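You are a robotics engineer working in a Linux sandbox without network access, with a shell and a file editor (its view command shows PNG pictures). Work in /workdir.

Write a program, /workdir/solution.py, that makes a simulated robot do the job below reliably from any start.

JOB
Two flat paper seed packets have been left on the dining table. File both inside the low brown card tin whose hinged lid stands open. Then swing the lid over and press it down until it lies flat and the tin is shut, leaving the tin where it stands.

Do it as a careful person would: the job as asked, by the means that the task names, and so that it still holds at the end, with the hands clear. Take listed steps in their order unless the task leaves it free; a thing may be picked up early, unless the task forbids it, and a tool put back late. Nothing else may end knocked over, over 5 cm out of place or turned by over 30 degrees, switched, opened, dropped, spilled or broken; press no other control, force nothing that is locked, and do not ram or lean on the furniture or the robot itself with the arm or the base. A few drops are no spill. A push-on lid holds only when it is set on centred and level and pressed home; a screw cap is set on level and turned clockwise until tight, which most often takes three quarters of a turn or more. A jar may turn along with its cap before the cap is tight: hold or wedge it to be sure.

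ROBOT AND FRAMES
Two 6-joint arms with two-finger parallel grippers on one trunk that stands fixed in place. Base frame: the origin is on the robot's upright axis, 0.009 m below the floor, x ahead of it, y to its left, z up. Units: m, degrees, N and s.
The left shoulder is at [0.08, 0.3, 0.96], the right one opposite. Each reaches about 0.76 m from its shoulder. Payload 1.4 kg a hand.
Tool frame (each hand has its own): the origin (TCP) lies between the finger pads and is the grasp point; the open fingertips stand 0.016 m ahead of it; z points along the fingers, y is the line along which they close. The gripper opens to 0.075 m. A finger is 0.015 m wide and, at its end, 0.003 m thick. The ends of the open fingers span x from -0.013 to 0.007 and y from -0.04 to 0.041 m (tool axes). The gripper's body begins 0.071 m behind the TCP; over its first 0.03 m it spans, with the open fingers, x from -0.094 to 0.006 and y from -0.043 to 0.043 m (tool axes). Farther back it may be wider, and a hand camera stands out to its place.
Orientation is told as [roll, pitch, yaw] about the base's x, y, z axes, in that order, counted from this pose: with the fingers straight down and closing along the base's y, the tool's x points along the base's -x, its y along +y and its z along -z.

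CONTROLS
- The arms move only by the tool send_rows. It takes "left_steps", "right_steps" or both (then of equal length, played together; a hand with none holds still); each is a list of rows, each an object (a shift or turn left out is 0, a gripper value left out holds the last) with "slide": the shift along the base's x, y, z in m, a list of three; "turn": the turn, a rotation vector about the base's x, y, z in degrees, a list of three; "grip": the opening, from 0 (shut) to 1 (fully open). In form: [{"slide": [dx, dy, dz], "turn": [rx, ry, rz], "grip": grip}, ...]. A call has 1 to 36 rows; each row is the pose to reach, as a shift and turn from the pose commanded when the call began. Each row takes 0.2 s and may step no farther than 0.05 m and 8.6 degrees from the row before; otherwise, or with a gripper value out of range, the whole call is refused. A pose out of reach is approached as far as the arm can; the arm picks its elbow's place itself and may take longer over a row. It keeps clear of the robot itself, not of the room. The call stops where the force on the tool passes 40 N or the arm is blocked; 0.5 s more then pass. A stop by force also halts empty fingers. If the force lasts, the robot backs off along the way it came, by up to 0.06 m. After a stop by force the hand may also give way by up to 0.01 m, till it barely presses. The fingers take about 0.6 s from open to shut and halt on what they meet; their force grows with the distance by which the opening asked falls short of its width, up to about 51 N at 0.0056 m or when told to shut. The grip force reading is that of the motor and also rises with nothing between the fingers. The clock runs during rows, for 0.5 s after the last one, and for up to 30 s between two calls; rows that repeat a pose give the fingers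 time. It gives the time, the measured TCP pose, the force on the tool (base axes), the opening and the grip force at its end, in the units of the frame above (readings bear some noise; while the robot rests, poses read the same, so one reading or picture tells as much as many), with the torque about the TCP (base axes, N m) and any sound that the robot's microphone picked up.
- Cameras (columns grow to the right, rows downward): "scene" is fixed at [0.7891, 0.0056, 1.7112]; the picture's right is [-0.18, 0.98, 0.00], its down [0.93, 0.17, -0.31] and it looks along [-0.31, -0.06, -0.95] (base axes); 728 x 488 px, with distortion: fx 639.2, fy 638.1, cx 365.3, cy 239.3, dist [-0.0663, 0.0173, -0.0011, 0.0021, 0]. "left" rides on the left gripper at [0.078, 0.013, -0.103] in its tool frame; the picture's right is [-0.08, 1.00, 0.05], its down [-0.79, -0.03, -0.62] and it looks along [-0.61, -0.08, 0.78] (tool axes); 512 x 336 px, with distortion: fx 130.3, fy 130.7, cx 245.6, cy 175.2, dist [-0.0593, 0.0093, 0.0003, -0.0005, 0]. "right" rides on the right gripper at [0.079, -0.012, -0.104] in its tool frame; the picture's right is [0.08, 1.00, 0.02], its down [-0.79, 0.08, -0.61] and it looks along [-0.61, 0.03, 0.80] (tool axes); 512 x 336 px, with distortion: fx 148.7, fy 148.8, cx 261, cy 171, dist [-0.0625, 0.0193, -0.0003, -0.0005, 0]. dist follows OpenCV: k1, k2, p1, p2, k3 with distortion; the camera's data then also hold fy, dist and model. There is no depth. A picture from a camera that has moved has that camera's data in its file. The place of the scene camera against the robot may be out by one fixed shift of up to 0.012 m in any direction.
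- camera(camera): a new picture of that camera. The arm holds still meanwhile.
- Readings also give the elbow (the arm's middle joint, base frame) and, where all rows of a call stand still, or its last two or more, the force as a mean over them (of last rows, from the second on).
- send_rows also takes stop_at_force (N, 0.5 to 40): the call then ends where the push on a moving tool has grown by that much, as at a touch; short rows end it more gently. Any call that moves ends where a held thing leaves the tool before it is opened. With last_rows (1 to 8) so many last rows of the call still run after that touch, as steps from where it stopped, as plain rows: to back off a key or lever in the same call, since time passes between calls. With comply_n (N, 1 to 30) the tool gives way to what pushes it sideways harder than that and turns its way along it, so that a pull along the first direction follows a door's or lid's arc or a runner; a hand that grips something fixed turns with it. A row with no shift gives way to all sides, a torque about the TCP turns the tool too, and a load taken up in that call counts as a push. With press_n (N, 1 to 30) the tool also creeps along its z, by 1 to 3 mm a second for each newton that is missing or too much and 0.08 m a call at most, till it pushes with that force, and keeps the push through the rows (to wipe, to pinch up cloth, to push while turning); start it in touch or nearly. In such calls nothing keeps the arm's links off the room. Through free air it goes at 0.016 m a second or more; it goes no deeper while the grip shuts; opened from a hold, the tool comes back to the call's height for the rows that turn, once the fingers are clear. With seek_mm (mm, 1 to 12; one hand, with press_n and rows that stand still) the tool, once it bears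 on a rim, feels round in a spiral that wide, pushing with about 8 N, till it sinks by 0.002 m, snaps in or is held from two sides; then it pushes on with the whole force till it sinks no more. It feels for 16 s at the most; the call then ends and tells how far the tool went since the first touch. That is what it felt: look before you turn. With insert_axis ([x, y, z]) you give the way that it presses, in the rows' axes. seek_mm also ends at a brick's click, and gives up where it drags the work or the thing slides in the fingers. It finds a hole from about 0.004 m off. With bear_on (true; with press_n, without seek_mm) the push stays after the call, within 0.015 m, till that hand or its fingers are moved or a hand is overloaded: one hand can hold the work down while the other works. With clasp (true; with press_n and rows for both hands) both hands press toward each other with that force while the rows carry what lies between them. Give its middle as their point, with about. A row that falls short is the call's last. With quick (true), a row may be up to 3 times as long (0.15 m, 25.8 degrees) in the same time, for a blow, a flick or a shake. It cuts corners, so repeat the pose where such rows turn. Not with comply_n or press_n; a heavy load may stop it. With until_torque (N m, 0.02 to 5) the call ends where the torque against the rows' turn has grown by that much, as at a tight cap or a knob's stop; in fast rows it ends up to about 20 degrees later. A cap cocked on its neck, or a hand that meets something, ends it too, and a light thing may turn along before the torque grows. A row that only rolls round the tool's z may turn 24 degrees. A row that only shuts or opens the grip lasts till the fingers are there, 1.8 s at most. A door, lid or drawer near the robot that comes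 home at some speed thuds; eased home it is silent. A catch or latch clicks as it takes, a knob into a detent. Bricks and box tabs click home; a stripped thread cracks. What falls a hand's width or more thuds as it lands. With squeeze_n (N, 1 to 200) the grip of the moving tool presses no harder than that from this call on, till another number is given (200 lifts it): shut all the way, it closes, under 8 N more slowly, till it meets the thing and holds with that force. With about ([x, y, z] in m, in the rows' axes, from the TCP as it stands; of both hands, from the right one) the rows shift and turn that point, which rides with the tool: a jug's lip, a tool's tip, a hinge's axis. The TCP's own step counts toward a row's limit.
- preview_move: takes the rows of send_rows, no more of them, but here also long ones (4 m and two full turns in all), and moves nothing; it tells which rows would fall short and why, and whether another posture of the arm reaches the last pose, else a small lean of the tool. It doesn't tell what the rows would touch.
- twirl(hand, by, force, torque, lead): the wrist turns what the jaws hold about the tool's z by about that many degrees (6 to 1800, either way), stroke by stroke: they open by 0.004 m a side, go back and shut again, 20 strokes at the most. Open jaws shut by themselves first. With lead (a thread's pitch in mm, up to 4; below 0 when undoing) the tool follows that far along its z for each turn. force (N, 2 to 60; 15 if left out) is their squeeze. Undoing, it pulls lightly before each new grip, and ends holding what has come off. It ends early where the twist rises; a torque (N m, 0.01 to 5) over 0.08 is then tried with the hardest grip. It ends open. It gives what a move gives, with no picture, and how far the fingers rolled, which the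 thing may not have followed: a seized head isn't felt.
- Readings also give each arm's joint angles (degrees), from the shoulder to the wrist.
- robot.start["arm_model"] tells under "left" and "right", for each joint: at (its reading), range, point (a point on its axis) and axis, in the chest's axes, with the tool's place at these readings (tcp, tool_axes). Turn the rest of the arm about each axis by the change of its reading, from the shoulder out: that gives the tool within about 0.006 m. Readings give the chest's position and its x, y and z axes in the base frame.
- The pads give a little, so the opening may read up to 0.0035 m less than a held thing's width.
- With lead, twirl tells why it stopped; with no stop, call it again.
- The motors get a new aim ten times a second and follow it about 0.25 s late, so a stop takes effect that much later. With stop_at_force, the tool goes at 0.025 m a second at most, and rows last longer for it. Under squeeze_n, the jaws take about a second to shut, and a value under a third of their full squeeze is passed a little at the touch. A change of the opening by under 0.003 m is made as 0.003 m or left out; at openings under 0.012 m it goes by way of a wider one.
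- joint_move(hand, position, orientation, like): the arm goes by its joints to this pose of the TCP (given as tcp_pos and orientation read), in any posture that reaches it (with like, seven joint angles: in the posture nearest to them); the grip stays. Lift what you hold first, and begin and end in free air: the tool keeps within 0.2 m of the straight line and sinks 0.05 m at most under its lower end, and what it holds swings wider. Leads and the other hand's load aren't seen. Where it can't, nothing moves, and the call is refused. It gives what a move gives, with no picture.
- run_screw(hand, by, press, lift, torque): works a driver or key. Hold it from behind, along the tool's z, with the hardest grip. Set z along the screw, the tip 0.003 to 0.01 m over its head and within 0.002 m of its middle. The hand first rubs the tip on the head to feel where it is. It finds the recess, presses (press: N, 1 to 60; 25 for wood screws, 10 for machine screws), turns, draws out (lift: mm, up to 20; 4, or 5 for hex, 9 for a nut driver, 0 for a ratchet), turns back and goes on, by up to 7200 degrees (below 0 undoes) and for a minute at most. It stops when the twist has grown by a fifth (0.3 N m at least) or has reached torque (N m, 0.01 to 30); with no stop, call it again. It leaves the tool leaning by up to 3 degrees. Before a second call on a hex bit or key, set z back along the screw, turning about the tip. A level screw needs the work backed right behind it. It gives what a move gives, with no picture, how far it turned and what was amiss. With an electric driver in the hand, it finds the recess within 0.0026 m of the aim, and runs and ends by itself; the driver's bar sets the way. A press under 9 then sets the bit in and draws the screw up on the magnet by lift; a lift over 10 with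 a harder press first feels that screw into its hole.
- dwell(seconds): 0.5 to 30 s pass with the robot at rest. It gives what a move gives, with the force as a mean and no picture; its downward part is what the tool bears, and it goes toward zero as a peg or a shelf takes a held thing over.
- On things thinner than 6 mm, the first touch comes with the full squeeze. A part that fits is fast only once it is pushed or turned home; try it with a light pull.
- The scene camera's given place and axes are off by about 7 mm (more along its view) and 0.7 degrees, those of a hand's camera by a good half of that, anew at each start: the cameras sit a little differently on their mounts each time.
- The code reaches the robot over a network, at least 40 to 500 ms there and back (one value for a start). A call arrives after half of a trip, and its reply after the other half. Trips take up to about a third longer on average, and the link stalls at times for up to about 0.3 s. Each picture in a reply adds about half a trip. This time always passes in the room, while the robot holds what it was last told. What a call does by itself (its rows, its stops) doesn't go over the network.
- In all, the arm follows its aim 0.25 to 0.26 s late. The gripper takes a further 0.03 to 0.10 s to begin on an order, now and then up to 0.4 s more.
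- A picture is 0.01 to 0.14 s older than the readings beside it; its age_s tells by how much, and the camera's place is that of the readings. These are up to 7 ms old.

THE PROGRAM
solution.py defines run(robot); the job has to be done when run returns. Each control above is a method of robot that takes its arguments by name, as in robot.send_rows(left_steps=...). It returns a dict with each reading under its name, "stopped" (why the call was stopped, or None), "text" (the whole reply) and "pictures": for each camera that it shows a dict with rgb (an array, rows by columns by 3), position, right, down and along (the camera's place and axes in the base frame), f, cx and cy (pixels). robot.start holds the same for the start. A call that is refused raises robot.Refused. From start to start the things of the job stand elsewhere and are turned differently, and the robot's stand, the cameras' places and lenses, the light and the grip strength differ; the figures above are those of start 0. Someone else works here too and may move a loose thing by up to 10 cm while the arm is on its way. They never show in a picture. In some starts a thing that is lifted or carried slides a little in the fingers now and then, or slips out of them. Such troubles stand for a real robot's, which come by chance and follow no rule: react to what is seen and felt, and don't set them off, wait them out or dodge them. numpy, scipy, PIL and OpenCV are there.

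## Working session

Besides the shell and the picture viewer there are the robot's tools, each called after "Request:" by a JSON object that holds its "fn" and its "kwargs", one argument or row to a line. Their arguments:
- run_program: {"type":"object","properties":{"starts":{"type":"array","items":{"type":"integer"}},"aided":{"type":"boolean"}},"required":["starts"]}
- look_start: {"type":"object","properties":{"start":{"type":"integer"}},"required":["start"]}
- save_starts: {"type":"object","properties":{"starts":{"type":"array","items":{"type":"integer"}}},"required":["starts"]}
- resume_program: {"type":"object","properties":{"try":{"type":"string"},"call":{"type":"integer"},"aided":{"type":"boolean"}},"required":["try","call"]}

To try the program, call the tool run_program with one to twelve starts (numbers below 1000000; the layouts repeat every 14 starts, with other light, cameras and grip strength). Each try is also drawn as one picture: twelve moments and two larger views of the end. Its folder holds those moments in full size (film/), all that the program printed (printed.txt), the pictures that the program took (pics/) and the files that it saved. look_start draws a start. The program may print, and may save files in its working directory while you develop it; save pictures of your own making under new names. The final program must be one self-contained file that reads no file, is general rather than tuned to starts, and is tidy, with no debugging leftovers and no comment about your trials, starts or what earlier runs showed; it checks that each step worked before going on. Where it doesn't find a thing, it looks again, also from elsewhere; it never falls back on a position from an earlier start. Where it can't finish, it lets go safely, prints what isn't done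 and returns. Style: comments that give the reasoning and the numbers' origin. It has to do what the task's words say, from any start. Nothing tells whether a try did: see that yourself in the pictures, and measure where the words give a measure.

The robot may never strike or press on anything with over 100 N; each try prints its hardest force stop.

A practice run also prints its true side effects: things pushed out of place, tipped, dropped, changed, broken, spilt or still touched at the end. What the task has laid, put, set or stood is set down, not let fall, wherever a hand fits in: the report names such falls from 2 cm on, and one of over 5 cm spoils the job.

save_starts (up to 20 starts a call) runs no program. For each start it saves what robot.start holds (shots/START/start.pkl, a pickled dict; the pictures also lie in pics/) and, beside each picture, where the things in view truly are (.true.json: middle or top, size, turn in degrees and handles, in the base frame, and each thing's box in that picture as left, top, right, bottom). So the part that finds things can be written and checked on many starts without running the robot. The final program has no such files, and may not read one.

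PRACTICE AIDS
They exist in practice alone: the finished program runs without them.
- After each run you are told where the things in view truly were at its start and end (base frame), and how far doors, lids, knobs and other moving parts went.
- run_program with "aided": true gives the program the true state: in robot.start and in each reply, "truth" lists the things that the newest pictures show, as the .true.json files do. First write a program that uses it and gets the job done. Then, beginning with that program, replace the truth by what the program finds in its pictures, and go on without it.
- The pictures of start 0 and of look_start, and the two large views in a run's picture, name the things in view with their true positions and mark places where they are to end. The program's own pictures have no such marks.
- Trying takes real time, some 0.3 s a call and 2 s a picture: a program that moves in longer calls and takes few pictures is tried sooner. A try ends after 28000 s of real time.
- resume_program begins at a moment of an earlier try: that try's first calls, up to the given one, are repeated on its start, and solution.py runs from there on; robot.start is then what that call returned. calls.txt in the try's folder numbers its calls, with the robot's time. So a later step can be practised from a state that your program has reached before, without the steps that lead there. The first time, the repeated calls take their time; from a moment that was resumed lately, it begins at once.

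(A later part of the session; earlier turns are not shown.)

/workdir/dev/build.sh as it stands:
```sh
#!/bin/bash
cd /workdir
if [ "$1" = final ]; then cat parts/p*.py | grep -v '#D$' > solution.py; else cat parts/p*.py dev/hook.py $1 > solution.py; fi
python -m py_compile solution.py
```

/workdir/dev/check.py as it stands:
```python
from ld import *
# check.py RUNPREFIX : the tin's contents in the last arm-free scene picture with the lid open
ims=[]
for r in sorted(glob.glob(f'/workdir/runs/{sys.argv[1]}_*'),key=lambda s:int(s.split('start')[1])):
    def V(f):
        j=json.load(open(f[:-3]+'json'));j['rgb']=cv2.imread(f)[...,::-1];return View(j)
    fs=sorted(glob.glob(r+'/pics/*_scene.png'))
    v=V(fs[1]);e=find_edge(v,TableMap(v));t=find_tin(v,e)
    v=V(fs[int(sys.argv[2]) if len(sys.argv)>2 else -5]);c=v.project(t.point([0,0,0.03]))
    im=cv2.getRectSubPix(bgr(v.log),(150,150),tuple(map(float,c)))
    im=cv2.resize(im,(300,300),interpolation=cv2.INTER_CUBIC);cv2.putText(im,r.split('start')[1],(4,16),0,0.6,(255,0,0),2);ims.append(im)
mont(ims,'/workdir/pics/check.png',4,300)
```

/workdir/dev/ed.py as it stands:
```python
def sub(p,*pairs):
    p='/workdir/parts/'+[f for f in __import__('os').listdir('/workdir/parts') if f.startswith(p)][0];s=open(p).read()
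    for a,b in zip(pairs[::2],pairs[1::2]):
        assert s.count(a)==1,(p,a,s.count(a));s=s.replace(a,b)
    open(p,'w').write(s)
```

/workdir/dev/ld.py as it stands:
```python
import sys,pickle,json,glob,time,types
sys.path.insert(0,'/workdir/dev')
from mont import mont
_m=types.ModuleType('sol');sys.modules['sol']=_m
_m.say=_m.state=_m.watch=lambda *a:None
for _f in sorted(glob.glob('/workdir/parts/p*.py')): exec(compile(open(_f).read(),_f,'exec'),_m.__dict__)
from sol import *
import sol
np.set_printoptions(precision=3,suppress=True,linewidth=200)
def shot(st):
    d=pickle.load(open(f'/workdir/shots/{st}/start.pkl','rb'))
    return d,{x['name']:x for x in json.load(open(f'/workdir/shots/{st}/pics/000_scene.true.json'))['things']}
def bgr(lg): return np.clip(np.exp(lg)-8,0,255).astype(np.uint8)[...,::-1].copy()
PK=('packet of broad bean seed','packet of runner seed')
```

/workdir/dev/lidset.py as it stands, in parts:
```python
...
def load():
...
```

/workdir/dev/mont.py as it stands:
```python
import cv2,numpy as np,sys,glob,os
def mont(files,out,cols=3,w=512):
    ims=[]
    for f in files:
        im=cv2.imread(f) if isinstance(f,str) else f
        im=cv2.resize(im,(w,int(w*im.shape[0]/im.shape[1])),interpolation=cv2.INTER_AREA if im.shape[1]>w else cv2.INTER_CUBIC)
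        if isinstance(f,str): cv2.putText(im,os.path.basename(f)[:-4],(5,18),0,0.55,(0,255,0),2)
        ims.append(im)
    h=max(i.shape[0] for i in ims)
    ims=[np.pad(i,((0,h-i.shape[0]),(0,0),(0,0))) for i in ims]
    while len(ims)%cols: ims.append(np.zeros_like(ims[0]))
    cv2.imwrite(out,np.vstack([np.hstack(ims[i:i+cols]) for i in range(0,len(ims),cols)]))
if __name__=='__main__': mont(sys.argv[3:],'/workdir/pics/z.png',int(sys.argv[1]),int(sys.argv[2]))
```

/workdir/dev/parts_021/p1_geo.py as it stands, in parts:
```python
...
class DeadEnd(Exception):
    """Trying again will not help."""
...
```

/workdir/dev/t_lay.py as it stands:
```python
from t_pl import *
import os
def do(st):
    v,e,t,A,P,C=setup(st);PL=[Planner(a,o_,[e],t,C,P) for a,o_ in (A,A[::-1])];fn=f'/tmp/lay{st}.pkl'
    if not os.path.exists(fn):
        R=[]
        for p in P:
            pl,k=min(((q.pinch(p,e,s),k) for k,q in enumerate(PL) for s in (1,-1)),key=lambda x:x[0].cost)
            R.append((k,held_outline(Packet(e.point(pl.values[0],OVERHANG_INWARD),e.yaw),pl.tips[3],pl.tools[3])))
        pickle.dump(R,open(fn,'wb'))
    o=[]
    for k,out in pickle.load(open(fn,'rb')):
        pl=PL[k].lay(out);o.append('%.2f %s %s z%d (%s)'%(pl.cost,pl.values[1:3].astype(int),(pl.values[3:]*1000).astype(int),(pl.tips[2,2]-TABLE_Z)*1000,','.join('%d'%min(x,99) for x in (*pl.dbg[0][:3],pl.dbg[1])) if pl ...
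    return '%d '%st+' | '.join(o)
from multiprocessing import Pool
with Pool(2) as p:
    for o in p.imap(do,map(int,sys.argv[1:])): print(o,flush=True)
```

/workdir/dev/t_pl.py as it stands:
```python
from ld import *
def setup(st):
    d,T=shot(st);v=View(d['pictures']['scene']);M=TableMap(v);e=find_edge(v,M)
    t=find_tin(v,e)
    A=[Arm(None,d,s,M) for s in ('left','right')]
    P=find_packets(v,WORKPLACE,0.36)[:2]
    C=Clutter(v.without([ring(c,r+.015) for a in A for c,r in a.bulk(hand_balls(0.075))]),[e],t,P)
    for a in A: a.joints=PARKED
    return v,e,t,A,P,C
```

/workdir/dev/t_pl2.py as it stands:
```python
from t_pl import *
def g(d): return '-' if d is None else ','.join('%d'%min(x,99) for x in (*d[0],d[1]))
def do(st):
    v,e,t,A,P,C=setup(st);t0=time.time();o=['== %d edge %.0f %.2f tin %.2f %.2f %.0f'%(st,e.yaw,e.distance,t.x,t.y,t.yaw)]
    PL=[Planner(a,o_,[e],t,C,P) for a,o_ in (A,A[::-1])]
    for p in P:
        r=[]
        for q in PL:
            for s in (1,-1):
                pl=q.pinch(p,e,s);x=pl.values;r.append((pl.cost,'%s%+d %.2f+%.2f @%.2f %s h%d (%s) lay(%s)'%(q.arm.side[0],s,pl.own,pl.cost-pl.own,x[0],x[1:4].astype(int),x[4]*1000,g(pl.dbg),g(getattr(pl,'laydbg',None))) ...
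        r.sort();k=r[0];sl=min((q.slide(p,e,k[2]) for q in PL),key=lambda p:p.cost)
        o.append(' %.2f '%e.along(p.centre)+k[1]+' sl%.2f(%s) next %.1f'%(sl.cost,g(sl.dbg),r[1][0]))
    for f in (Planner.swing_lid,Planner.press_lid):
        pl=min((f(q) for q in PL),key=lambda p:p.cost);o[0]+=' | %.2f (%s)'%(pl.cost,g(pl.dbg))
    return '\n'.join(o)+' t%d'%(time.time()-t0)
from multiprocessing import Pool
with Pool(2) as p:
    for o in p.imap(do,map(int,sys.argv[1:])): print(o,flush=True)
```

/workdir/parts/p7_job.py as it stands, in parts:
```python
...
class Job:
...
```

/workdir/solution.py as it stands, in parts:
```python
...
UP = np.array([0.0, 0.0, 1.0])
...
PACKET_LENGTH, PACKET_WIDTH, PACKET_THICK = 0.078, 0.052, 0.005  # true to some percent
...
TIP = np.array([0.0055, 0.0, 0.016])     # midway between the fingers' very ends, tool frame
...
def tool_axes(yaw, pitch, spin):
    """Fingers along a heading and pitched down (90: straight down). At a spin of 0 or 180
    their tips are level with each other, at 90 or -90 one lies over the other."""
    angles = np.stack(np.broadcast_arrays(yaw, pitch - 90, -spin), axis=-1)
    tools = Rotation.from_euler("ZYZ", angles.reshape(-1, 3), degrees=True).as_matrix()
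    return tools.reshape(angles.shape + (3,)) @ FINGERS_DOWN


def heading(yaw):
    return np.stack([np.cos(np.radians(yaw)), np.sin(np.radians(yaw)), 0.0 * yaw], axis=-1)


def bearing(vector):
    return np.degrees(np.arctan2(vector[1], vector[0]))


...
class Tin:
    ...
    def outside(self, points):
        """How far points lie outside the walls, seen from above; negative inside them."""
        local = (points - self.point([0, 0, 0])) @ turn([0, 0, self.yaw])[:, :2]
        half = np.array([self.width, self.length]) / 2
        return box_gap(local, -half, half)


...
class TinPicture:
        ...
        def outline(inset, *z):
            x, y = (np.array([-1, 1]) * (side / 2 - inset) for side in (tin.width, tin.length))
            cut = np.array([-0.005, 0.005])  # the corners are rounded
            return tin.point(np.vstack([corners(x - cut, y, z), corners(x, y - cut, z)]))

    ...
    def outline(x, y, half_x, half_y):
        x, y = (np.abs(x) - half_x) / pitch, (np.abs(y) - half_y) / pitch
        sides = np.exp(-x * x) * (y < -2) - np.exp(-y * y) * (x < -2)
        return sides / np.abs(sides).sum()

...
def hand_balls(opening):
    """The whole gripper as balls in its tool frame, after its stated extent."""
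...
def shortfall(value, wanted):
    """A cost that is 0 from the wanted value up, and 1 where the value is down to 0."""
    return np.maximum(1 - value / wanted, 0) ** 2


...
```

```bash
cd /workdir/dev && cp -r ../parts parts_022 && cp ../solution.py solution_022.py && rm -f /tmp/lay*.pkl && python t_lay.py 0 1 2 3 4 5 6 8 9 10 11 12 13 && python - <<'E'
from ed import sub
sub('p6',
'''        The walls keep the jaws steep, and the limp packet sags toward their lower side. So the
        last stretch runs square to the jaws: the floor then straightens the packet, where a
        plain descent would curl it."""''',
'''        The walls keep the jaws steep, and the limp packet droops till it hangs below them. A
        plain descent would roll its end under. So once that end is at the floor, the hand draws
        away sideways as it sinks, and the packet is spread out behind it."""''',
'''
        def design(yaw, pitch, spin, x, y):
            tools = tool_axes(yaw, pitch, spin)
''','''        drooping = (outline - TIP) * [np.sign(outline[:, 0].mean()), 0, 1]

        def design(yaw, pitch, spin, x, y, draw):
            tools = tool_axes(yaw, pitch, spin)
''',
'''            near, back = down + 0.025 * normal + 0.012 * UP, down - 0.035 * tools[..., 2]
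''','''            hanging = drooping @ tool_axes(yaw, pitch, 0)[:, 0].swapaxes(1, 2)
            near = (down + draw[..., None] * heading(bearing(normal.T).T)
                    + (lowest - hanging[..., 2:].min(axis=1, keepdims=True) + PACKET_THICK) * UP)
            back = down - 0.035 * tools[..., 2]
            entering = np.hstack([near + hanging, near + (hanging + points) / 2])
''',
'''                    + shortfall(-tin.outside(near + points).max(axis=1, keepdims=True), 0.018)
                    + 0.05 * (y / 0.03) ** 2)''','''                    + shortfall(-tin.outside(entering).max(axis=1, keepdims=True), 0.012)
                    + 4 * shortfall(draw, 0.07) + 0.05 * (y / 0.03) ** 2)''',
'''                                    (-0.04, 0.04)],
                           hand_balls(RELEASE''','''                                    (-0.04, 0.04), (0.025, 0.07)],
                           hand_balls(RELEASE''')
E
echo; python t_lay.py 0 1 2 3 4 5 6 8 9 10 11 12 13
```

```text
0 1.09 [ 35 -53] [ 0 21] z43 (34,13,24,11) | 1.09 [ 35 -53] [ 0 21] z43 (34,13,24,11)
1 1.37 [35 47] [  0 -14] z47 (39,24,29,18) | 2.38 [ 35 -48] [-10 -39] z46 (38,11,19,9)
2 0.95 [ 56 -74] [-16  -2] z32 (25,10,11,15)
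3 1.17 [35 49] [-14 -21] z44 (35,11,29,10) | 0.93 [ 53 -63] [-14 -13] z33 (26,11,16,11)
4 1.25 [35 50] [-8  4] z45 (37,12,19,8) | 0.99 [ 44 -59] [-14  -7] z40 (32,12,19,11)
5 1.18 [ 35 -55] [ 0 -2] z40 (31,15,19,38) | 0.67 [56 70] [-13  17] z31 (24,12,16,11)
6 0.97 [49 67] [-13  10] z37 (28,12,19,11) | 0.94 [ 53 -66] [-15   9] z33 (26,11,16,10)
8 1.33 [35 56] [0 0] z40 (30,14,19,24) | 1.25 [35 44] [ 0 -9] z50 (42,28,31,20)
9 0.95 [42 50] [-9 13] z41 (34,14,17,10) | 1.39 [ 35 -55] [ 0 -9] z40 (31,18,16,9)
10 1.18 [35 49] [-13  -2] z44 (36,12,20,24) | 1.00 [ 65 -80] [-14  -8] z24 (18,8,9,15)
11 0.90 [60 78] [-14   8] z29 (22,10,13,11) | 0.98 [ 52 -68] [-14 -10] z34 (26,11,17,11)
12 0.99 [50 67] [-9 13] z36 (28,11,17,11) | 1.12 [ 35 -48] [-13  10] z45 (37,13,30,11)
13 1.89 [35 49] [-6 26] z46 (37,11,19,28) | 0.79 [ 48 -67] [-13   0] z35 (26,13,23,10)

0 1.77 [ 35 -51] [ 0 30 49] z44 (36,10,13,7) | 1.79 [ 35 -51] [ 0 30 48] z45 (36,10,14,7)
1 1.19 [35 52] [  0 -21  63] z44 (35,14,25,11) | 2.49 [ 35 -50] [ -3 -40  33] z45 (36,11,15,8)
2 1.20 [ 35 -45] [ 0 23 64] z48 (40,21,17,28)
3 2.76 [35 34] [ -7 -29  52] z52 (42,31,35,3) | 2.35 [ 35 -11] [-1 22 52] z60 (40,19,33,10)
4 2.49 [35  8] [ -5 -23  51] z61 (41,18,29,7) | 1.51 [ 35 -29] [ 0 20 57] z56 (43,23,30,10)
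5 1.06 [ 38 -54] [ 0 21 64] z41 (32,14,19,33) | 1.44 [35 24] [  0 -22  61] z57 (42,19,34,10)
6 1.49 [35 32] [  0 -19  56] z56 (45,25,32,11) | 1.33 [ 35 -49] [ 0 24 63] z45 (36,14,26,29)
8 1.15 [40 52] [  0 -27  65] z41 (33,14,19,12) | 1.12 [35 53] [  0 -19  64] z44 (35,14,27,17)
9 2.18 [49 56] [ 0 23 33] z34 (27,10,11,23) | 1.18 [ 37 -49] [ 0 27 65] z44 (35,14,19,11)
10 1.85 [35 27] [  0 -21  56] z55 (42,23,29,9) | 1.54 [ 35 -41] [ 0 23 61] z49 (41,24,21,11)
11 1.61 [35 36] [  0 -16  53] z52 (45,25,30,12) | 1.49 [ 35 -37] [ 0 21 58] z52 (44,26,30,11)
12 1.76 [35 22] [ -1 -20  53] z59 (43,22,35,10) | 1.32 [ 39 -51] [ 0 26 62] z43 (35,14,20,27)
13 2.02 [35 51] [-2 39 38] z45 (36,11,17,31) | 0.98 [ 35 -53] [ 0 19 68] z43 (34,14,29,18)
```

```bash
cd /workdir/dev && python - <<'E'
from ed import sub
sub('p6',
'''            entering = np.hstack([near + hanging, near + (hanging + points) / 2])
''','''            entering = near + (hanging + points) / 2
''')
E
python t_lay.py 0 1 2 3 4 5 6 8 9 10 11 12 13; python - <<'E'
from ed import sub
sub('p6',
'''            entering = near + (hanging + points) / 2
''','''            entering = near + 0.75 * hanging + 0.25 * points
''','''shortfall(-tin.outside(entering).max(axis=1, keepdims=True), 0.012)''','''shortfall(0.01-tin.outside(entering).max(axis=1, keepdims=True), 0.018)''')
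E
echo; python t_lay.py 0 1 2 3 4 5 6 8 9 10 11 12 13; python -c "
from ld import *
print(pickle.load(open('/tmp/lay3.pkl','rb'))[0][1]*1000-TIP*1000)"
```

```text
0 2.12 [ 35 -50] [ 0 28 35] z45 (37,12,16,10) | 1.79 [ 35 -51] [ 0 30 49] z44 (36,10,14,7)
1 1.18 [35 53] [  0 -19  64] z43 (34,13,24,11) | 2.49 [ 35 -50] [ -3 -40  33] z45 (36,11,14,8)
2 1.20 [ 35 -45] [ 0 23 65] z49 (41,22,17,28)
3 2.76 [35 34] [ -7 -28  52] z52 (42,31,35,3) | 2.35 [ 35 -11] [-1 21 51] z60 (40,19,33,10)
4 2.49 [35  8] [ -5 -23  51] z61 (41,18,29,7) | 1.51 [ 35 -30] [ 0 20 57] z56 (43,23,30,10)
5 1.02 [ 37 -54] [ 0 17 68] z40 (31,14,19,33) | 1.44 [35 24] [  0 -22  61] z58 (42,19,34,10)
6 1.49 [35 32] [  0 -19  56] z56 (45,25,32,11) | 1.31 [ 35 -49] [ 0 24 65] z45 (36,14,25,29)
8 1.10 [37 55] [  0 -17  66] z40 (31,14,19,15) | 1.11 [35 52] [  0 -20  65] z45 (36,14,28,16)
9 2.14 [53 59] [ 0 22 34] z31 (24,10,8,17) | 1.14 [ 35 -52] [ 0 20 67] z42 (33,14,18,11)
10 1.95 [35 28] [  0 -17  51] z55 (43,23,29,9) | 1.52 [ 35 -42] [ 0 21 61] z48 (41,24,20,11)
11 1.52 [35 36] [  0 -20  57] z52 (44,26,30,10) | 1.49 [ 35 -36] [ 0 21 58] z52 (44,26,30,11)
12 1.74 [35 23] [ -1 -20  54] z58 (43,22,34,10) | 1.27 [ 37 -53] [ 0 19 63] z42 (33,14,19,28)
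13 2.02 [35 51] [-2 40 38] z44 (36,11,17,31) | 0.98 [ 38 -57] [ 0 15 67] z41 (32,14,19,14)

0 1.71 [ 35 -47] [-2 34 53] z47 (39,13,13,7) | 1.74 [ 35 -48] [-2 33 51] z46 (38,12,13,7)
1 1.15 [35 56] [  0 -15  64] z41 (32,13,23,10) | 2.03 [ 35 -48] [ -3 -40  46] z46 (38,14,9,8)
2 1.23 [ 35 -45] [ 0 19 63] z48 (40,24,16,28)
3 2.47 [35 24] [  0 -24  61] z56 (41,21,33,3) | 1.91 [ 35 -14] [ 0 19 61] z59 (40,19,27,10)
4 2.10 [35 24] [-10  -1  53] z58 (43,21,18,8) | 1.28 [ 35 -33] [ 0 14 65] z54 (44,21,25,10)
5 0.99 [ 37 -56] [ 0 14 68] z40 (31,14,19,32) | 1.24 [35 30] [ 0 -9 64] z55 (43,19,28,11)
6 1.24 [35 35] [  0 -16  66] z54 (45,23,28,11) | 1.24 [ 35 -53] [ 0 16 67] z42 (33,14,25,28)
8 1.07 [38 57] [  0 -14  66] z39 (30,14,19,12) | 1.04 [35 56] [  0 -10  68] z42 (33,14,25,14)
9 1.99 [37 50] [ 0 28 41] z42 (34,11,11,36) | 1.14 [ 35 -52] [ 0 19 67] z42 (33,14,18,11)
10 1.55 [35 30] [  0 -17  63] z54 (42,21,23,11) | 1.39 [ 35 -44] [ 0 21 68] z47 (40,23,18,12)
11 1.30 [35 41] [  0 -12  63] z50 (43,22,28,12) | 1.30 [ 35 -41] [ 0 12 63] z50 (43,23,28,11)
12 1.44 [35 27] [  0 -13  61] z57 (43,21,30,10) | 1.21 [ 35 -53] [ 0 16 68] z42 (33,14,25,29)
13 1.59 [35 53] [ 0 35 47] z43 (34,11,12,29) | 0.94 [ 35 -55] [ 0  5 67] z42 (33,14,26,15)
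[[-19.205  -0.     22.383]
 [-19.707   0.     -3.612]
 [-20.209   0.    -29.607]
 [ 19.788  -0.     21.63 ]
 [ 18.784   0.    -30.36 ]
 [ 58.781  -0.     20.877]
 [ 58.279   0.     -5.118]
 [ 57.777   0.    -31.113]]
```

```bash
cd /workdir/dev && python - <<'E'
from ed import sub
sub('p6','''shortfall(0.01-tin.outside(entering).max(axis=1, keepdims=True), 0.018)''','''shortfall(0.01 - tin.outside(entering).max(axis=1, keepdims=True), 0.018)''')
E
cat > e6.py <<'E'

def _stop(self): raise DeadEnd("the experiment ends before the lid")
Job.swing_lid=_stop
E
cd .. && dev/build.sh dev/e6.py
```

```text
(no output)
```

Request:
{"fn": "run_program", "kwargs": {
  "starts": [125,126,128,129,131,119,57,60,62,67],
  "aided": true
}}

```text
start 125: the program ran to its end; ended at 296 s after 118 calls; force stops 0; side effects: none; picture: runs/023_start125/film.png
truly, at the start (base frame, m): packet of broad bean seed middle [0.403, 0.154, 0.762], turned -130.0 degrees; recipes tin middle [0.579, 0.02, 0.786], turned -14.0 degrees; packet of runner seed middle [0.476, -0.234, 0.762], turned -46.0 degrees; recipes tin lid middle [0.598, 0.096, 0.878], turned to 103.6 degrees (shut 0.0, open 105.0); tea plate middle [0.807, 0.214, 0.775], turned 171.0 degrees; place mat middle [0.807, 0.214, 0.762], turned 171.0 degrees
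truly, at the end (base frame, m): packet of broad bean seed middle [0.583, 0.022, 0.766]; recipes tin middle [0.579, 0.02, 0.786], turned -14.0 degrees; packet of runner seed middle [0.55, 0.027, 0.767]; recipes tin lid middle [0.598, 0.096, 0.878], turned to 103.7 degrees (shut 0.0, open 105.0)
truly, parts that move: recipes tin lid turns from 0 (shut) to 105 (open) degrees: 103.6 at the start, 103.6 to 103.7 on the way, 103.7 at the end
Trying again: the packet is no longer where it was.
Trying again: the packet is slipping from under the fingers.
Not done, as the experiment ends before the lid: 2 of 2 packets are filed, and the lid is not latched.

start 126: the program ran to its end; ended at 335 s after 123 calls; force stops 0; side effects: none; picture: runs/023_start126/film.png
truly, at the start (base frame, m): packet of broad bean seed middle [0.575, 0.177, 0.761], turned 174.0 degrees; recipes tin middle [0.646, -0.005, 0.786], turned 15.0 degrees; packet of runner seed middle [0.593, -0.255, 0.761], turned -101.0 degrees; recipes tin lid middle [0.628, 0.064, 0.879], turned to 97.4 degrees (shut 0.0, open 105.0); tea plate middle [0.81, 0.232, 0.774], turned -175.0 degrees; place mat middle [0.81, 0.232, 0.761], turned -175.0 degrees; sugar lump middle [0.797, -0.15, 0.779], turned -42.0 degrees; sugar lump middle [0.81, -0.163, 0.779], turned -42.0 degrees
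truly, at the end (base frame, m): packet of broad bean seed middle [0.628, -0.017, 0.765]; recipes tin middle [0.646, -0.005, 0.786], turned 15.0 degrees; packet of runner seed middle [0.618, -0.003, 0.767]; recipes tin lid middle [0.628, 0.064, 0.879], turned to 97.5 degrees (shut 0.0, open 105.0)
truly, parts that move: recipes tin lid turns from 0 (shut) to 105 (open) degrees: 97.4 at the start, 97.4 to 97.5 on the way, 97.5 at the end
Trying again: the packet did not come to its place at the edge.
Not done, as the experiment ends before the lid: 2 of 2 packets are filed, and the lid is not latched.

start 128: the program ran to its end; ended at 259 s after 91 calls; force stops 0; side effects: none; picture: runs/023_start128/film.png
truly, at the start (base frame, m): packet of broad bean seed middle [0.403, 0.231, 0.757], turned 83.0 degrees; recipes tin middle [0.539, -0.009, 0.78], turned -95.0 degrees; packet of runner seed middle [0.414, -0.127, 0.757], turned -62.0 degrees; recipes tin lid middle [0.596, -0.014, 0.868], turned to 88.5 degrees (shut 0.0, open 105.0); tea plate middle [0.736, 0.277, 0.77], turned -178.0 degrees; place mat middle [0.736, 0.277, 0.757], turned -178.0 degrees; sugar lump middle [0.729, -0.053, 0.775], turned 41.0 degrees; sugar lump middle [0.743, -0.069, 0.775], turned 41.0 degrees; sugar bowl middle [0.743, -0.055, 0.787], turned 41.0 degrees; toast rack middle [0.827, -0.278, 0.786], turned 5.0 degrees; sugar lump middle [0.744, -0.04, 0.775], turned 41.0 degrees; sugar lump middle [0.757, -0.057, 0.775], turned 41.0 degrees
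truly, at the end (base frame, m): packet of broad bean seed middle [0.544, -0.015, 0.761]; recipes tin middle [0.539, -0.009, 0.78], turned -95.0 degrees; packet of runner seed middle [0.536, -0.023, 0.762]; recipes tin lid middle [0.596, -0.014, 0.868], turned to 88.5 degrees (shut 0.0, open 105.0)
truly, parts that move: recipes tin lid turns from 0 (shut) to 105 (open) degrees: 88.5 at the start, 88.5 to 88.5 on the way, 88.5 at the end; kitchen light switch turns from -10 (shut) to 10 (open) degrees: 10 at the start, 10 to 10 on the way, 10 at the end; dining light switch turns from -10 (shut) to 10 (open) degrees: 10 at the start, 10 to 10 on the way, 10 at the end
Not done, as the experiment ends before the lid: 2 of 2 packets are filed, and the lid is not latched.

start 129: the program ran to its end; ended at 285 s after 105 calls; force stops 0; side effects: none; picture: runs/023_start129/film.png
truly, at the start (base frame, m): packet of broad bean seed middle [0.59, 0.146, 0.76], turned 79.0 degrees; recipes tin middle [0.557, -0.163, 0.782], turned -145.0 degrees; packet of runner seed middle [0.381, -0.157, 0.76], turned 153.0 degrees; recipes tin lid middle [0.598, -0.221, 0.865], turned to 103.9 degrees (shut 0.0, open 105.0)
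truly, at the end (base frame, m): packet of broad bean seed middle [0.575, -0.166, 0.768]; recipes tin middle [0.557, -0.163, 0.782], turned -145.0 degrees; packet of runner seed middle [0.54, -0.17, 0.764]; recipes tin lid middle [0.598, -0.221, 0.865], turned to 104.0 degrees (shut 0.0, open 105.0)
truly, parts that move: recipes tin lid turns from 0 (shut) to 105 (open) degrees: 103.9 at the start, 103.9 to 104 on the way, 104 at the end
Trying again: the packet is no longer where it was.
Not done, as the experiment ends before the lid: 2 of 2 packets are filed, and the lid is not latched.

start 131: the program ran to its end; ended at 266 s after 96 calls; force stops 0; side effects: none; picture: runs/023_start131/film.png
truly, at the start (base frame, m): packet of broad bean seed middle [0.595, 0.11, 0.749], turned -30.0 degrees; recipes tin middle [0.547, -0.054, 0.773], turned -11.0 degrees; packet of runner seed middle [0.462, -0.256, 0.749], turned 136.0 degrees; recipes tin lid middle [0.56, 0.019, 0.865], turned to 100.0 degrees (shut 0.0, open 105.0); toast rack middle [0.744, -0.394, 0.778], turned -44.0 degrees; sugar lump middle [0.782, -0.207, 0.766], turned -9.0 degrees; sugar lump middle [0.786, -0.186, 0.766], turned -9.0 degrees; sugar bowl middle [0.793, -0.199, 0.778], turned -9.0 degrees; sugar lump middle [0.801, -0.211, 0.766], turned -9.0 degrees; sugar lump middle [0.805, -0.19, 0.766], turned -9.0 degrees
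truly, at the end (base frame, m): packet of broad bean seed middle [0.546, -0.052, 0.754]; recipes tin middle [0.547, -0.054, 0.773], turned -11.0 degrees; packet of runner seed middle [0.513, -0.042, 0.753]; recipes tin lid middle [0.56, 0.019, 0.865], turned to 100.1 degrees (shut 0.0, open 105.0)
truly, parts that move: recipes tin lid turns from 0 (shut) to 105 (open) degrees: 100 at the start, 100 to 100.1 on the way, 100.1 at the end
Trying again: the packet is no longer where it was.
Not done, as the experiment ends before the lid: 2 of 2 packets are filed, and the lid is not latched.

start 119: the program ran to its end; ended at 272 s after 95 calls; force stops 0; side effects: none; picture: runs/023_start119/film.png
truly, at the start (base frame, m): packet of broad bean seed middle [0.583, 0.145, 0.744], turned 33.0 degrees; recipes tin middle [0.45, -0.022, 0.768], turned -68.0 degrees; packet of runner seed middle [0.418, -0.215, 0.744], turned -119.0 degrees; recipes tin lid middle [0.51, 0.003, 0.861], turned to 92.2 degrees (shut 0.0, open 105.0)
truly, at the end (base frame, m): packet of broad bean seed middle [0.448, -0.017, 0.748]; recipes tin middle [0.45, -0.022, 0.768], turned -68.0 degrees; packet of runner seed middle [0.46, -0.036, 0.752]; recipes tin lid middle [0.51, 0.003, 0.861], turned to 92.3 degrees (shut 0.0, open 105.0)
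truly, parts that move: recipes tin lid turns from 0 (shut) to 105 (open) degrees: 92.2 at the start, 92.2 to 92.3 on the way, 92.3 at the end
Not done, as the experiment ends before the lid: 2 of 2 packets are filed, and the lid is not latched.

start 57: the program ran to its end; ended at 233 s after 92 calls; force stops 0; side effects: none; picture: runs/023_start57/film.png
truly, at the start (base frame, m): packet of broad bean seed middle [0.504, 0.211, 0.745], turned -112.0 degrees; recipes tin middle [0.65, 0.044, 0.769], turned -180.0 degrees; packet of runner seed middle [0.478, -0.091, 0.745], turned 11.0 degrees; recipes tin lid middle [0.65, -0.027, 0.858], turned to 100.0 degrees (shut 0.0, open 105.0)
truly, at the end (base frame, m): packet of broad bean seed middle [0.618, 0.041, 0.751]; recipes tin middle [0.65, 0.044, 0.769], turned -180.0 degrees; packet of runner seed middle [0.643, 0.048, 0.749]; recipes tin lid middle [0.65, -0.027, 0.858], turned to 100.1 degrees (shut 0.0, open 105.0)
truly, parts that move: recipes tin lid turns from 0 (shut) to 105 (open) degrees: 100 at the start, 100 to 100.1 on the way, 100.1 at the end; kitchen light switch turns from -10 (shut) to 10 (open) degrees: 10 at the start, 10 to 10 on the way, 10 at the end; dining light switch turns from -10 (shut) to 10 (open) degrees: 10 at the start, 10 to 10 on the way, 10 at the end
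Not done, as the experiment ends before the lid: 2 of 2 packets are filed, and the lid is not latched.

start 60: the program ran to its end; ended at 267 s after 90 calls; force stops 0; side effects: none; picture: runs/023_start60/film.png
truly, at the start (base frame, m): packet of broad bean seed middle [0.481, 0.156, 0.76], turned -105.0 degrees; recipes tin middle [0.624, -0.059, 0.783], turned -91.0 degrees; packet of runner seed middle [0.641, -0.273, 0.76], turned 86.0 degrees; recipes tin lid middle [0.685, -0.06, 0.87], turned to 92.5 degrees (shut 0.0, open 105.0); sugar lump middle [0.81, -0.187, 0.778], turned 19.0 degrees; sugar lump middle [0.817, -0.207, 0.778], turned 19.0 degrees
truly, at the end (base frame, m): packet of broad bean seed middle [0.63, -0.063, 0.764]; recipes tin middle [0.624, -0.059, 0.783], turned -91.0 degrees; packet of runner seed middle [0.628, -0.061, 0.766]; recipes tin lid middle [0.685, -0.06, 0.87], turned to 92.6 degrees (shut 0.0, open 105.0)
truly, parts that move: recipes tin lid turns from 0 (shut) to 105 (open) degrees: 92.5 at the start, 92.5 to 92.6 on the way, 92.6 at the end
Not done, as the experiment ends before the lid: 2 of 2 packets are filed, and the lid is not latched.

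start 62: the program ran to its end; ended at 237 s after 89 calls; force stops 0; side effects: none; picture: runs/023_start62/film.png
truly, at the start (base frame, m): packet of broad bean seed middle [0.44, 0.093, 0.755], turned 145.0 degrees; recipes tin middle [0.578, -0.006, 0.778], turned -26.0 degrees; packet of runner seed middle [0.497, -0.156, 0.755], turned 84.0 degrees; recipes tin lid middle [0.608, 0.056, 0.863], turned to 100.0 degrees (shut 0.0, open 105.0)
truly, at the end (base frame, m): packet of broad bean seed middle [0.572, -0.008, 0.759]; recipes tin middle [0.578, -0.006, 0.778], turned -26.0 degrees; packet of runner seed middle [0.552, 0.008, 0.761]; recipes tin lid middle [0.608, 0.056, 0.863], turned to 100.1 degrees (shut 0.0, open 105.0)
truly, parts that move: recipes tin lid turns from 0 (shut) to 105 (open) degrees: 100 at the start, 100 to 100.1 on the way, 100.1 at the end
Not done, as the experiment ends before the lid: 2 of 2 packets are filed, and the lid is not latched.

start 67: the program ran to its end; ended at 293 s after 110 calls; force stops 0; side effects: none; picture: runs/023_start67/film.png
truly, at the start (base frame, m): packet of broad bean seed middle [0.601, 0.221, 0.749], turned -112.0 degrees; recipes tin middle [0.513, 0.071, 0.771], turned -77.0 degrees; packet of runner seed middle [0.564, -0.083, 0.749], turned 56.0 degrees; recipes tin lid middle [0.582, 0.087, 0.855], turned to 102.9 degrees (shut 0.0, open 105.0)
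truly, at the end (base frame, m): packet of broad bean seed middle [0.522, 0.073, 0.754]; recipes tin middle [0.513, 0.071, 0.771], turned -77.0 degrees; packet of runner seed middle [0.519, 0.076, 0.752]; recipes tin lid middle [0.583, 0.087, 0.855], turned to 103.0 degrees (shut 0.0, open 105.0)
truly, parts that move: recipes tin lid turns from 0 (shut) to 105 (open) degrees: 102.9 at the start, 102.9 to 103 on the way, 103 at the end; kitchen light switch turns from -10 (shut) to 10 (open) degrees: 10 at the start, 10 to 10 on the way, 10 at the end; dining light switch turns from -10 (shut) to 10 (open) degrees: 10 at the start, 10 to 10 on the way, 10 at the end
Trying again: the packet is slipping from under the fingers.
Not done, as the experiment ends before the lid: 2 of 2 packets are filed, and the lid is not latched.
```

```bash
cd /workdir/dev && python t_sag.py 023 | cut -c1-110; python check.py 023 -1; grep -v "look\|  tin" ../runs/023_start126/out.txt | cut -c1-120 | head -36
```

```text
23_start119 l 35.0 -52.8 len 72 72 77 tipz 47 z 34 50 69 19 8 > 7 6 6 6 8
23_start119 r 35.0 -46.8 len 71 62 61 tipz 45 z 34 43 67 23 19 > 7 6 9 6 7
23_start125 r 35.0 -56.3 len 72 74 77 tipz 40 z 30 39 62 24 7 > 6 6 6 6 6
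23_start125 l 35.0 53.5 len 63 70 73 tipz 43 z 37 8 34 66 42 > 7 6 7 7 9
23_start126 r 35.0 -49.3 len 72 73 77 tipz 43 z 32 42 67 28 6 > 7 6 8 6 7
23_start126 r 35.8 52.7 len 78 74 75 tipz 47 z 30 6 27 62 36 > 8 9 6 9 7
23_start128 l 35.0 -38.4 len 72 75 77 tipz 45 z 35 71 23 7 48 > 7 7 5 5 8
23_start128 l 35.0 38.4 len 72 76 76 tipz 54 z 40 6 27 72 52 > 7 7 9 8 6
23_start129 r 35.1 54.8 len 71 72 77 tipz 39 z 31 7 25 64 39 > 7 9 6 10 6
23_start129 r 35.0 -17.4 len 87 85 70 tipz 56 z 49 34 35 64 66 > 11 22 9 8 27
23_start131 l 35.0 52.2 len 66 75 77 tipz 44 z 34 7 26 68 44 > 7 10 6 8 6
23_start131 r 37.6 -56.5 len 71 74 77 tipz 39 z 29 36 61 26 8 > 7 8 6 8 6
023_start57 l 35.0 55.7 len 67 75 76 tipz 37 z 30 23 61 41 7 > 7 6 7 6 6
023_start57 r 35.0 -46.3 len 72 75 75 tipz 50 z 37 74 26 7 51 > 8 7 5 10 9
023_start60 r 35.0 -34.8 len 72 75 78 tipz 54 z 39 79 25 7 56 > 7 7 5 10 6
023_start60 r 35.0 48.2 len 72 74 76 tipz 48 z 36 8 27 69 48 > 8 9 8 9 11
023_start62 r 35.0 -55.5 len 72 73 77 tipz 39 z 29 34 60 29 7 > 6 5 6 6 8
023_start62 l 35.0 52.4 len 71 73 73 tipz 44 z 32 21 66 46 6 > 8 13 10 8 12
023_start67 l 35.0 42.8 len 72 70 76 tipz 49 z 35 9 22 73 53 > 6 9 6 7 5
023_start67 r 35.0 -40.7 len 72 75 75 tipz 52 z 39 77 30 7 53 > 8 10 8 9 10
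3 survey [E[-2.9 0.361 [-0.376 0.416]]] filed 0 False [P[0.585 -0.246 169 0.80] P[0.572 0.194 83 0.77]]
3 plan left cost 0.31 [-12.8 71.9 95.0 -0.951 0.545 -0.030 0.008 0.000] [[36 81 42 99 99] 11]
5   track P[0.571 0.194 82 0.80] 0.200
7   track P[0.571 0.194 82 0.78] 0.200
9   track P[0.571 0.194 83 0.75] 0.200
12   track P[0.435 0.230 3 0.81] 0.061
12 drag tip [74 254 8] w30.0 0.200 F [4 -2 1]  rel [5 -8 17] z [3 4 1 2 5]
14   track P[0.402 0.231 -14 0.69] 0.029
14 drag tip [40 253 8] w30.0 0.200 F [4 -2 2]  rel [6 -7 18] z [2 4 3 3 1]
16   track P[0.400 0.231 -14 0.69] 0.026
16 drag tip [35 256 8] w30.0 0.000 F [-2 1 6]  rel [3 -4 17] z [2 4 3 3 1]
18   track P[0.399 0.231 -15 0.67] 0.025
18 drag tip [32 260 9] w30.0 0.000 F [0 1 6]  rel [0 -4 17] z [2 4 3 4 4]
20   track P[0.396 0.232 -10 0.67] 0.023
20 drag tip [27 263 8] w30.0 0.000 F [0 0 6]  rel [-1 -4 16] z [2 3 2 4 1]
24   track P[0.400 0.234 -7 0.73] 0.027
24 SETBACK the packet did not come to its place at the edge
26 survey  filed 0 False [P[0.584 -0.247 169 0.81] P[0.400 0.234 352 0.67]]
26 plan left cost 0.03 [-13.8 90.0 90.0 -0.783 -0.082 0.000 0.001 -0.000] [[41 99 98 99 99] 31]
28   track P[0.400 0.234 352 0.78] 0.027
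30   track P[0.400 0.234 351 0.78] 0.027
32   track P[0.400 0.234 352 0.77] 0.027
35   track P[0.400 0.234 356 0.74] 0.027
35 drag tip [38 253 6] w30.5 0.100 F [3 -2 5]  rel [19 1 15] z [2 2 2 1 4]
37   track P[0.396 0.234 355 0.71] 0.023
37 drag tip [33 257 5] w29.3 0.000 F [4 -1 3]  rel [17 1 14] z [2 1 3 2 3]
39   track P[0.395 0.235 355 0.71] 0.022
39 drag tip [32 256 5] w29.5 0.000 F [5 -1 1]  rel [17 0 15] z [2 1 2 1 3]
41   track P[0.394 0.237 357 0.73] 0.020
41 drag tip [30 257 6] w29.5 0.000 F [8 -3 2]  rel [17 1 15] z [2 1 2 1 3]
43   track P[0.392 0.237 357 0.74] 0.018
43 drag tip [29 256 5] w29.5 0.200 F [0 0 3]  rel [17 3 14] z [2 1 1 0 3]
47   track P[0.391 0.237 358 0.74] 0.017
48 plan right cost 2.23 [0.257 84.8 15.9 1.4 0.099] [[12 83 25 42 99] 14]
53   track P[0.391 0.236 359 0.76] 0.017
57 gripped tip [-6 260 4] w2.0 12.0 F [-2 -3 2]  rel [20 -7 5] z [4 1 0 9 8]
```

View /workdir/pics/check.png

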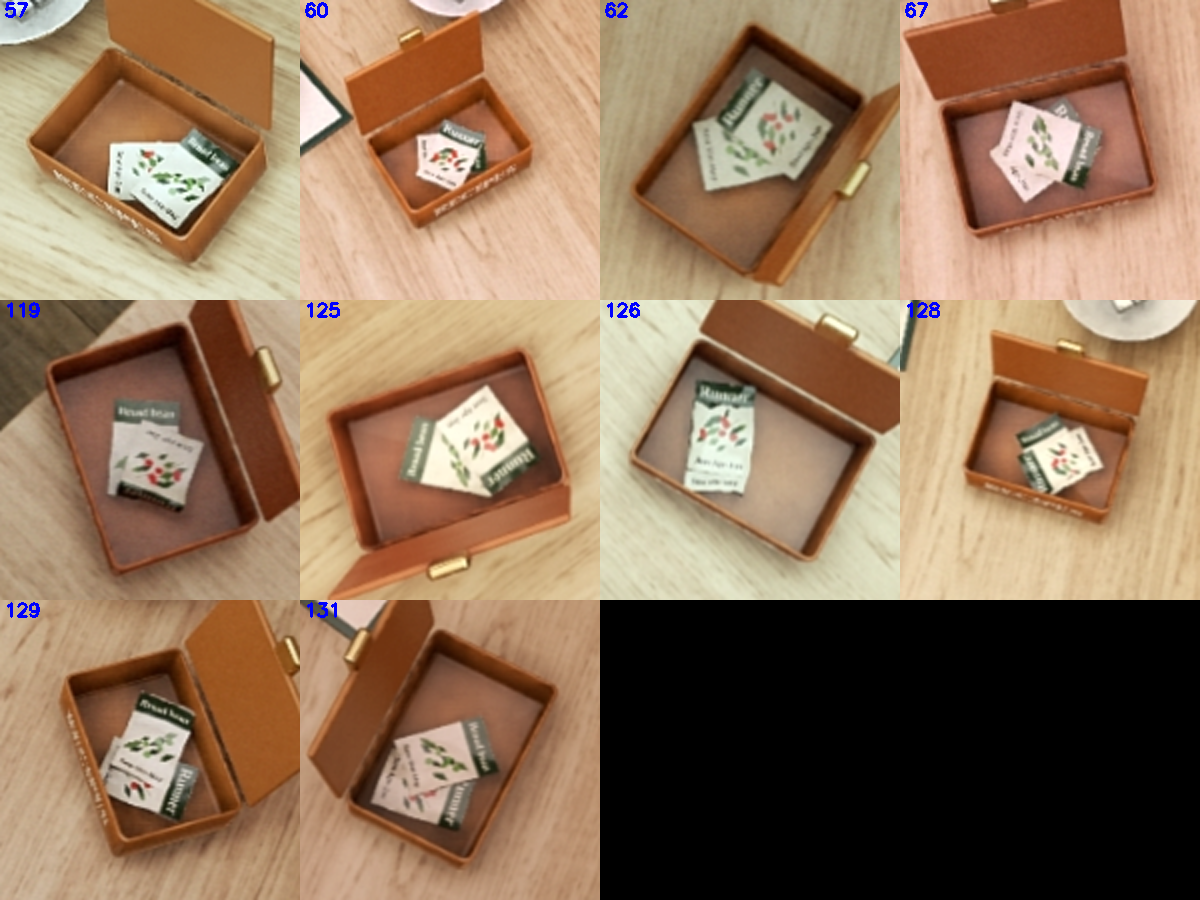

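```bash
cd /workdir/dev && cat > t_drag.py <<'E'
import glob,sys,re,collections
cnt=collections.Counter();ends=[]
for r in sorted(sum((glob.glob(f'/workdir/runs/{a}_*') for a in sys.argv[1:]),[])):
    try: lines=[l for l in open(r+'/out.txt').read().split('\n') if ' look ' not in l]
    except: continue
    seq=[]
    for n,l in enumerate(lines):
        if ' drag tip' in l:
            t=l.split('[')[1].split(']')[0].split();seq.append('%d/%s/z%s'%(float(lines[n-1].split()[-1])*1000,t[0],t[2]))
        elif seq and ' track ' not in l:
            last=float(lines[n-1].split()[-1])*1000 if ' track ' in lines[n-1] else None
            cnt[len(seq),'SETBACK' in l]+=1
            if 'SETBACK' not in l and last is not None: ends.append(int(last))
            if len(seq)>=5 or 'SETBACK' in l: print(r.split('/')[-1],*seq,'->',last,l[-25:] if 'SETBACK' in l else '')
            seq=[]
print(sorted(cnt.items()),sorted(collections.Counter(ends).items()))
E
python t_drag.py 019 021 023; grep "plan" ../runs/023_start119/out.txt | cut -c1-110
```

```text
019_start56 63/70/z8 24/32/z8 23/31/z8 21/30/z9 21/30/z8 -> 21.0 
019_start57 46/61/z2 20/35/z2 10/26/z3 10/26/z2 10/26/z2 -> 10.0 
019_start59 57/66/z6 30/35/z6 26/31/z6 18/24/z6 14/20/z6 -> 11.0 
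021_start114 66/74/z4 27/36/z4 26/35/z4 23/32/z4 22/31/z4 -> 20.0 
021_start118 46/53/z9 43/43/z7 -> None ng from under the fingers
021_start121 64/60/z3 -> None ng from under the fingers
023_start125 53/58/z5 25/25/z5 -> None ng from under the fingers
023_start126 61/74/z8 29/40/z8 26/35/z8 25/32/z9 23/27/z8 -> 27.0  to its place at the edge
023_start126 27/38/z6 23/33/z5 22/32/z5 20/30/z6 18/29/z5 -> 17.0 
023_start126 51/60/z5 19/27/z5 19/25/z5 20/24/z5 19/23/z5 -> 19.0 
023_start67 59/62/z2 23/20/z3 -> None ng from under the fingers
[((1, True), 1), ((2, False), 21), ((2, True), 3), ((3, False), 30), ((4, False), 10), ((5, False), 6), ((5, True), 1)] [(9, 1), (10, 3), (11, 2), (12, 5), (13, 12), (14, 9), (15, 8), (16, 11), (17, 7), (18, 2), (19, 4), (20, 2), (21, 1)]
3 plan left cost 0.31 [-16.3 67.2 60.7 -1.2 -0.152 -0.014 -0.032 -0.000] [[45 69 56 99 99] 11]
22 plan left cost 1.63 [0.646 80.6 14.0 2.3 0.084] [[10 59 54 99 99] 8]
32 plan left cost 0.93 [-8.4 35.0 -52.8 -0.000 0.008 0.069] [[37 19 19 99 99] 36]
47 plan right cost -0.00 [-79.8 68.3 180.0 0.287] [[99 99 99 67 99] 28]
53 plan right cost 0.28 [-11.6 89.6 91.5 -1.9 -0.535 0.027 0.016 0.000] [[40 33 81 24 71] 26]
68 plan right cost 2.18 [-0.385 88.9 38.0 2.5 0.084] [[14 99 99 19 99] 5]
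79 plan right cost 0.97 [-4.0 35.0 -46.8 0.000 0.008 0.069] [[39 20 18 99 99] 40]
```

```bash
cd /workdir/dev && python - <<'E'
from ed import sub
sub('p7','for tries_left in range(4, -1, -1):','for tries_left in range(6, -1, -1):')
E
sed -n '/    def lay(self, outline)/,/    def swing_lid/p' ../parts/p6_plan.py; timeout 570 python t_pl2.py 84 85 86 87 88 89 90 91 92 93 94 95 96 97 2>&1 | grep -v "^==" | sed 's/ next.*//' | cut -c1-110
```

```text
    def lay(self, outline):
        """Over the tin, into it, down onto its floor, back off the packet, and up.

        The walls keep the jaws steep, and the limp packet droops till it hangs below them. A
        plain descent would roll its end under. So once that end is at the floor, the hand draws
        away sideways as it sinks, and the packet is spread out behind it."""
        tin = self.tin
        face = np.cross(outline[5] - outline[0], outline[2] - outline[0])
        drooping = (outline - TIP) * [np.sign(outline[:, 0].mean()), 0, 1]

        def design(yaw, pitch, spin, x, y, draw):
            tools = tool_axes(yaw, pitch, spin)
            normal = tools @ face / norm(face)
            points = (outline - TIP) @ tools[:, 0].swapaxes(1, 2)
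            lowest = points[..., 2:].min(axis=1, keepdims=True)
            rise = points[..., 2:] - lowest
            lying = points - rise * normal / (1.001 + normal[..., 2:])  # once it has tipped flat
            down = (tin.point(np.stack([x, y, 0.001 - lowest[..., 0]], axis=-1))
                    - lying.mean(axis=1, keepdims=True) * [1, 1, 0])
            hanging = drooping @ tool_axes(yaw, pitch, 0)[:, 0].swapaxes(1, 2)
            near = (down + draw[..., None] * heading(bearing(normal.T).T)
                    + (lowest - hanging[..., 2:].min(axis=1, keepdims=True) + PACKET_THICK) * UP)
            back = down - 0.035 * tools[..., 2]
            entering = near + 0.75 * hanging + 0.25 * points
            tips = np.hstack([near + (tin.height + 0.02) * UP, near, down, back, back + 0.06 * UP])
            cost = ((rise.mean(axis=1) / 0.04) ** 2 + 3 * (normal[..., 2] - 0.45) ** 2
                    + shortfall(-tin.outside(down + lying).max(axis=1, keepdims=True), 0.018)
                    + shortfall(0.01 - tin.outside(entering).max(axis=1, keepdims=True), 0.018)
                    + 4 * shortfall(draw, 0.07) + 0.05 * (y / 0.03) ** 2)
            return tips, tools, cost

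        return self.choose(design, [(-180, 180), (35, 90), (-180, 180), (-0.02, 0.02),
                                    (-0.04, 0.04), (0.025, 0.07)],
                           hand_balls(RELEASE_OPENING), wanted=(0.008, 0.015, 0.02, 0.025, 0.01))

    def swing_lid(self):
 -0.23 l+1 0.25+2.81 @-0.19 [-84  15   1] h98 (12,74,99,32,99,14) lay(41,18,4,83,98,6) sl0.27(35,78,99,99,84,1
 0.20 r-1 0.25+1.80 @0.24 [84 16  1] h91 (12,83,25,41,99,14) lay(39,13,12,97,56,7) sl0.30(36,79,38,99,10,11)
 -0.14 l+1 0.29+1.21 @-0.16 [-86  20  -1] h90 (13,74,24,29,99,11) lay(31,13,20,98,23,10) sl0.19(42,84,39,99,99
 0.16 r-1 0.24+2.03 @0.18 [84 15  1] h100 (12,73,99,27,99,11) lay(39,16,10,84,95,8) sl0.15(41,38,99,99,39,15)
 -0.14 l+1 0.83+1.30 @-0.18 [-93  33  -8] h92 (10,66,85,20,99,11) lay(41,22,20,96,87,11) sl0.12(40,29,40,48,99
 0.22 l-1 1.23+1.22 @0.24 [88 29  1] h36 (10,99,99,14,99,5) lay(39,24,18,99,65,28) sl0.10(41,97,99,52,63,31)
 -0.11 r+1 1.56+1.22 @-0.18 [-90  35   0] h36 (10,76,99,13,99,4) lay(31,14,23,99,58,35) sl0.18(41,41,85,82,99,
 0.22 r-1 0.78+1.87 @0.23 [93 33 -7] h85 (11,99,99,20,99,12) lay(40,19,28,99,90,10) sl0.31(14,86,99,81,12,10)
 0.21 r-1 0.23+1.28 @0.21 [84 15  1] h94 (12,64,99,56,99,12) lay(43,20,24,92,79,10) sl0.06(41,99,99,99,72,20)
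 -0.22 l+1 0.23+2.09 @-0.22 [-84  15   1] h98 (12,66,99,51,99,13) lay(44,19,16,91,54,8) sl0.34(32,68,67,99,61,
 -0.22 l+1 0.42+1.69 @-0.21 [-90  23  -4] h98 (10,50,99,21,99,11) lay(33,11,11,99,63,21) sl0.18(41,95,99,88,99
 0.16 r-1 0.65+0.94 @0.28 [90 23 -6] h97 (10,82,61,19,95,18) lay(31,14,19,99,58,29) sl0.59(14,65,26,99,7,26)
 -0.13 l+1 0.24+1.90 @-0.15 [-85  16   0] h99 (12,33,99,37,99,11) lay(36,13,11,99,96,31) sl0.12(41,71,99,99,99
 0.11 r-1 0.30+1.25 @0.16 [86 19 -1] h97 (13,33,39,25,99,11) lay(33,14,22,99,95,25) sl0.20(45,35,32,99,99,35)
 0.12 l-1 4.85+0.74 @0.22 [-33  19 -11] h68 (12,2,23,15,99,11) lay(33,13,26,99,99,20) sl3.49(41,6,57,43,91,29)
 0.50 l-1 0.73+0.94 @0.64 [79 13  2] h82 (10,62,56,99,99,8) lay(36,19,19,99,99,34) sl0.37(44,72,53,95,99,9)
 -0.25 l+1 0.97+1.02 @-0.33 [-94  33  -7] h74 (10,48,22,20,99,11) lay(30,13,19,98,38,11) sl0.19(41,99,73,59,99
 0.11 r-1 0.80+1.73 @0.17 [93 32 -8] h93 (11,78,99,20,85,11) lay(34,11,12,99,99,31) sl0.21(41,49,99,52,22,12)
 -0.20 r-1 0.77+1.09 @-0.30 [81 12  4] h51 (11,99,99,35,99,8) lay(36,19,18,99,99,11) sl0.15(41,41,58,99,99,20)
 0.24 r-1 0.66+1.07 @0.25 [92 23 -8] h99 (9,99,99,17,99,14) lay(33,14,18,99,99,11) sl0.27(41,99,99,67,13,17)
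 -0.28 l+1 0.98+1.52 @-0.20 [-94  31  -8] h94 (9,59,73,16,99,11) lay(42,22,24,93,86,10) sl0.31(41,47,48,40,71,
 0.15 r-1 0.92+1.36 @0.21 [94 33 -9] h95 (10,82,99,19,97,11) lay(39,22,19,99,63,11) sl0.18(41,63,99,86,18,19)
 -0.14 l+1 0.33+1.31 @-0.18 [-87  21  -1] h99 (12,30,59,23,99,12) lay(42,23,28,99,99,12) sl0.25(35,33,34,99,52
 0.16 r-1 0.32+1.30 @0.16 [86 19 -1] h93 (12,17,50,21,99,11) lay(42,23,28,93,99,11) sl1.62(12,29,20,99,-27,10)
 0.14 r-1 0.46+1.23 @0.24 [87 23  0] h77 (11,91,24,22,90,12) lay(33,14,25,99,73,27) sl0.15(38,80,34,99,69,11)
 -0.19 l+1 0.40+1.86 @-0.14 [-88  19  -4] h95 (10,60,91,20,99,11) lay(34,12,12,99,68,20) sl0.25(41,47,99,82,99
 -0.25 l+1 0.23+1.60 @-0.25 [-84  15   1] h99 (12,54,99,33,99,16) lay(35,11,12,99,76,29) sl0.09(41,99,99,99,99
 0.14 r-1 0.24+0.98 @0.16 [84 15  1] h93 (12,36,24,35,99,11) lay(32,14,26,99,75,17) sl0.08(33,39,33,99,99,11)
```

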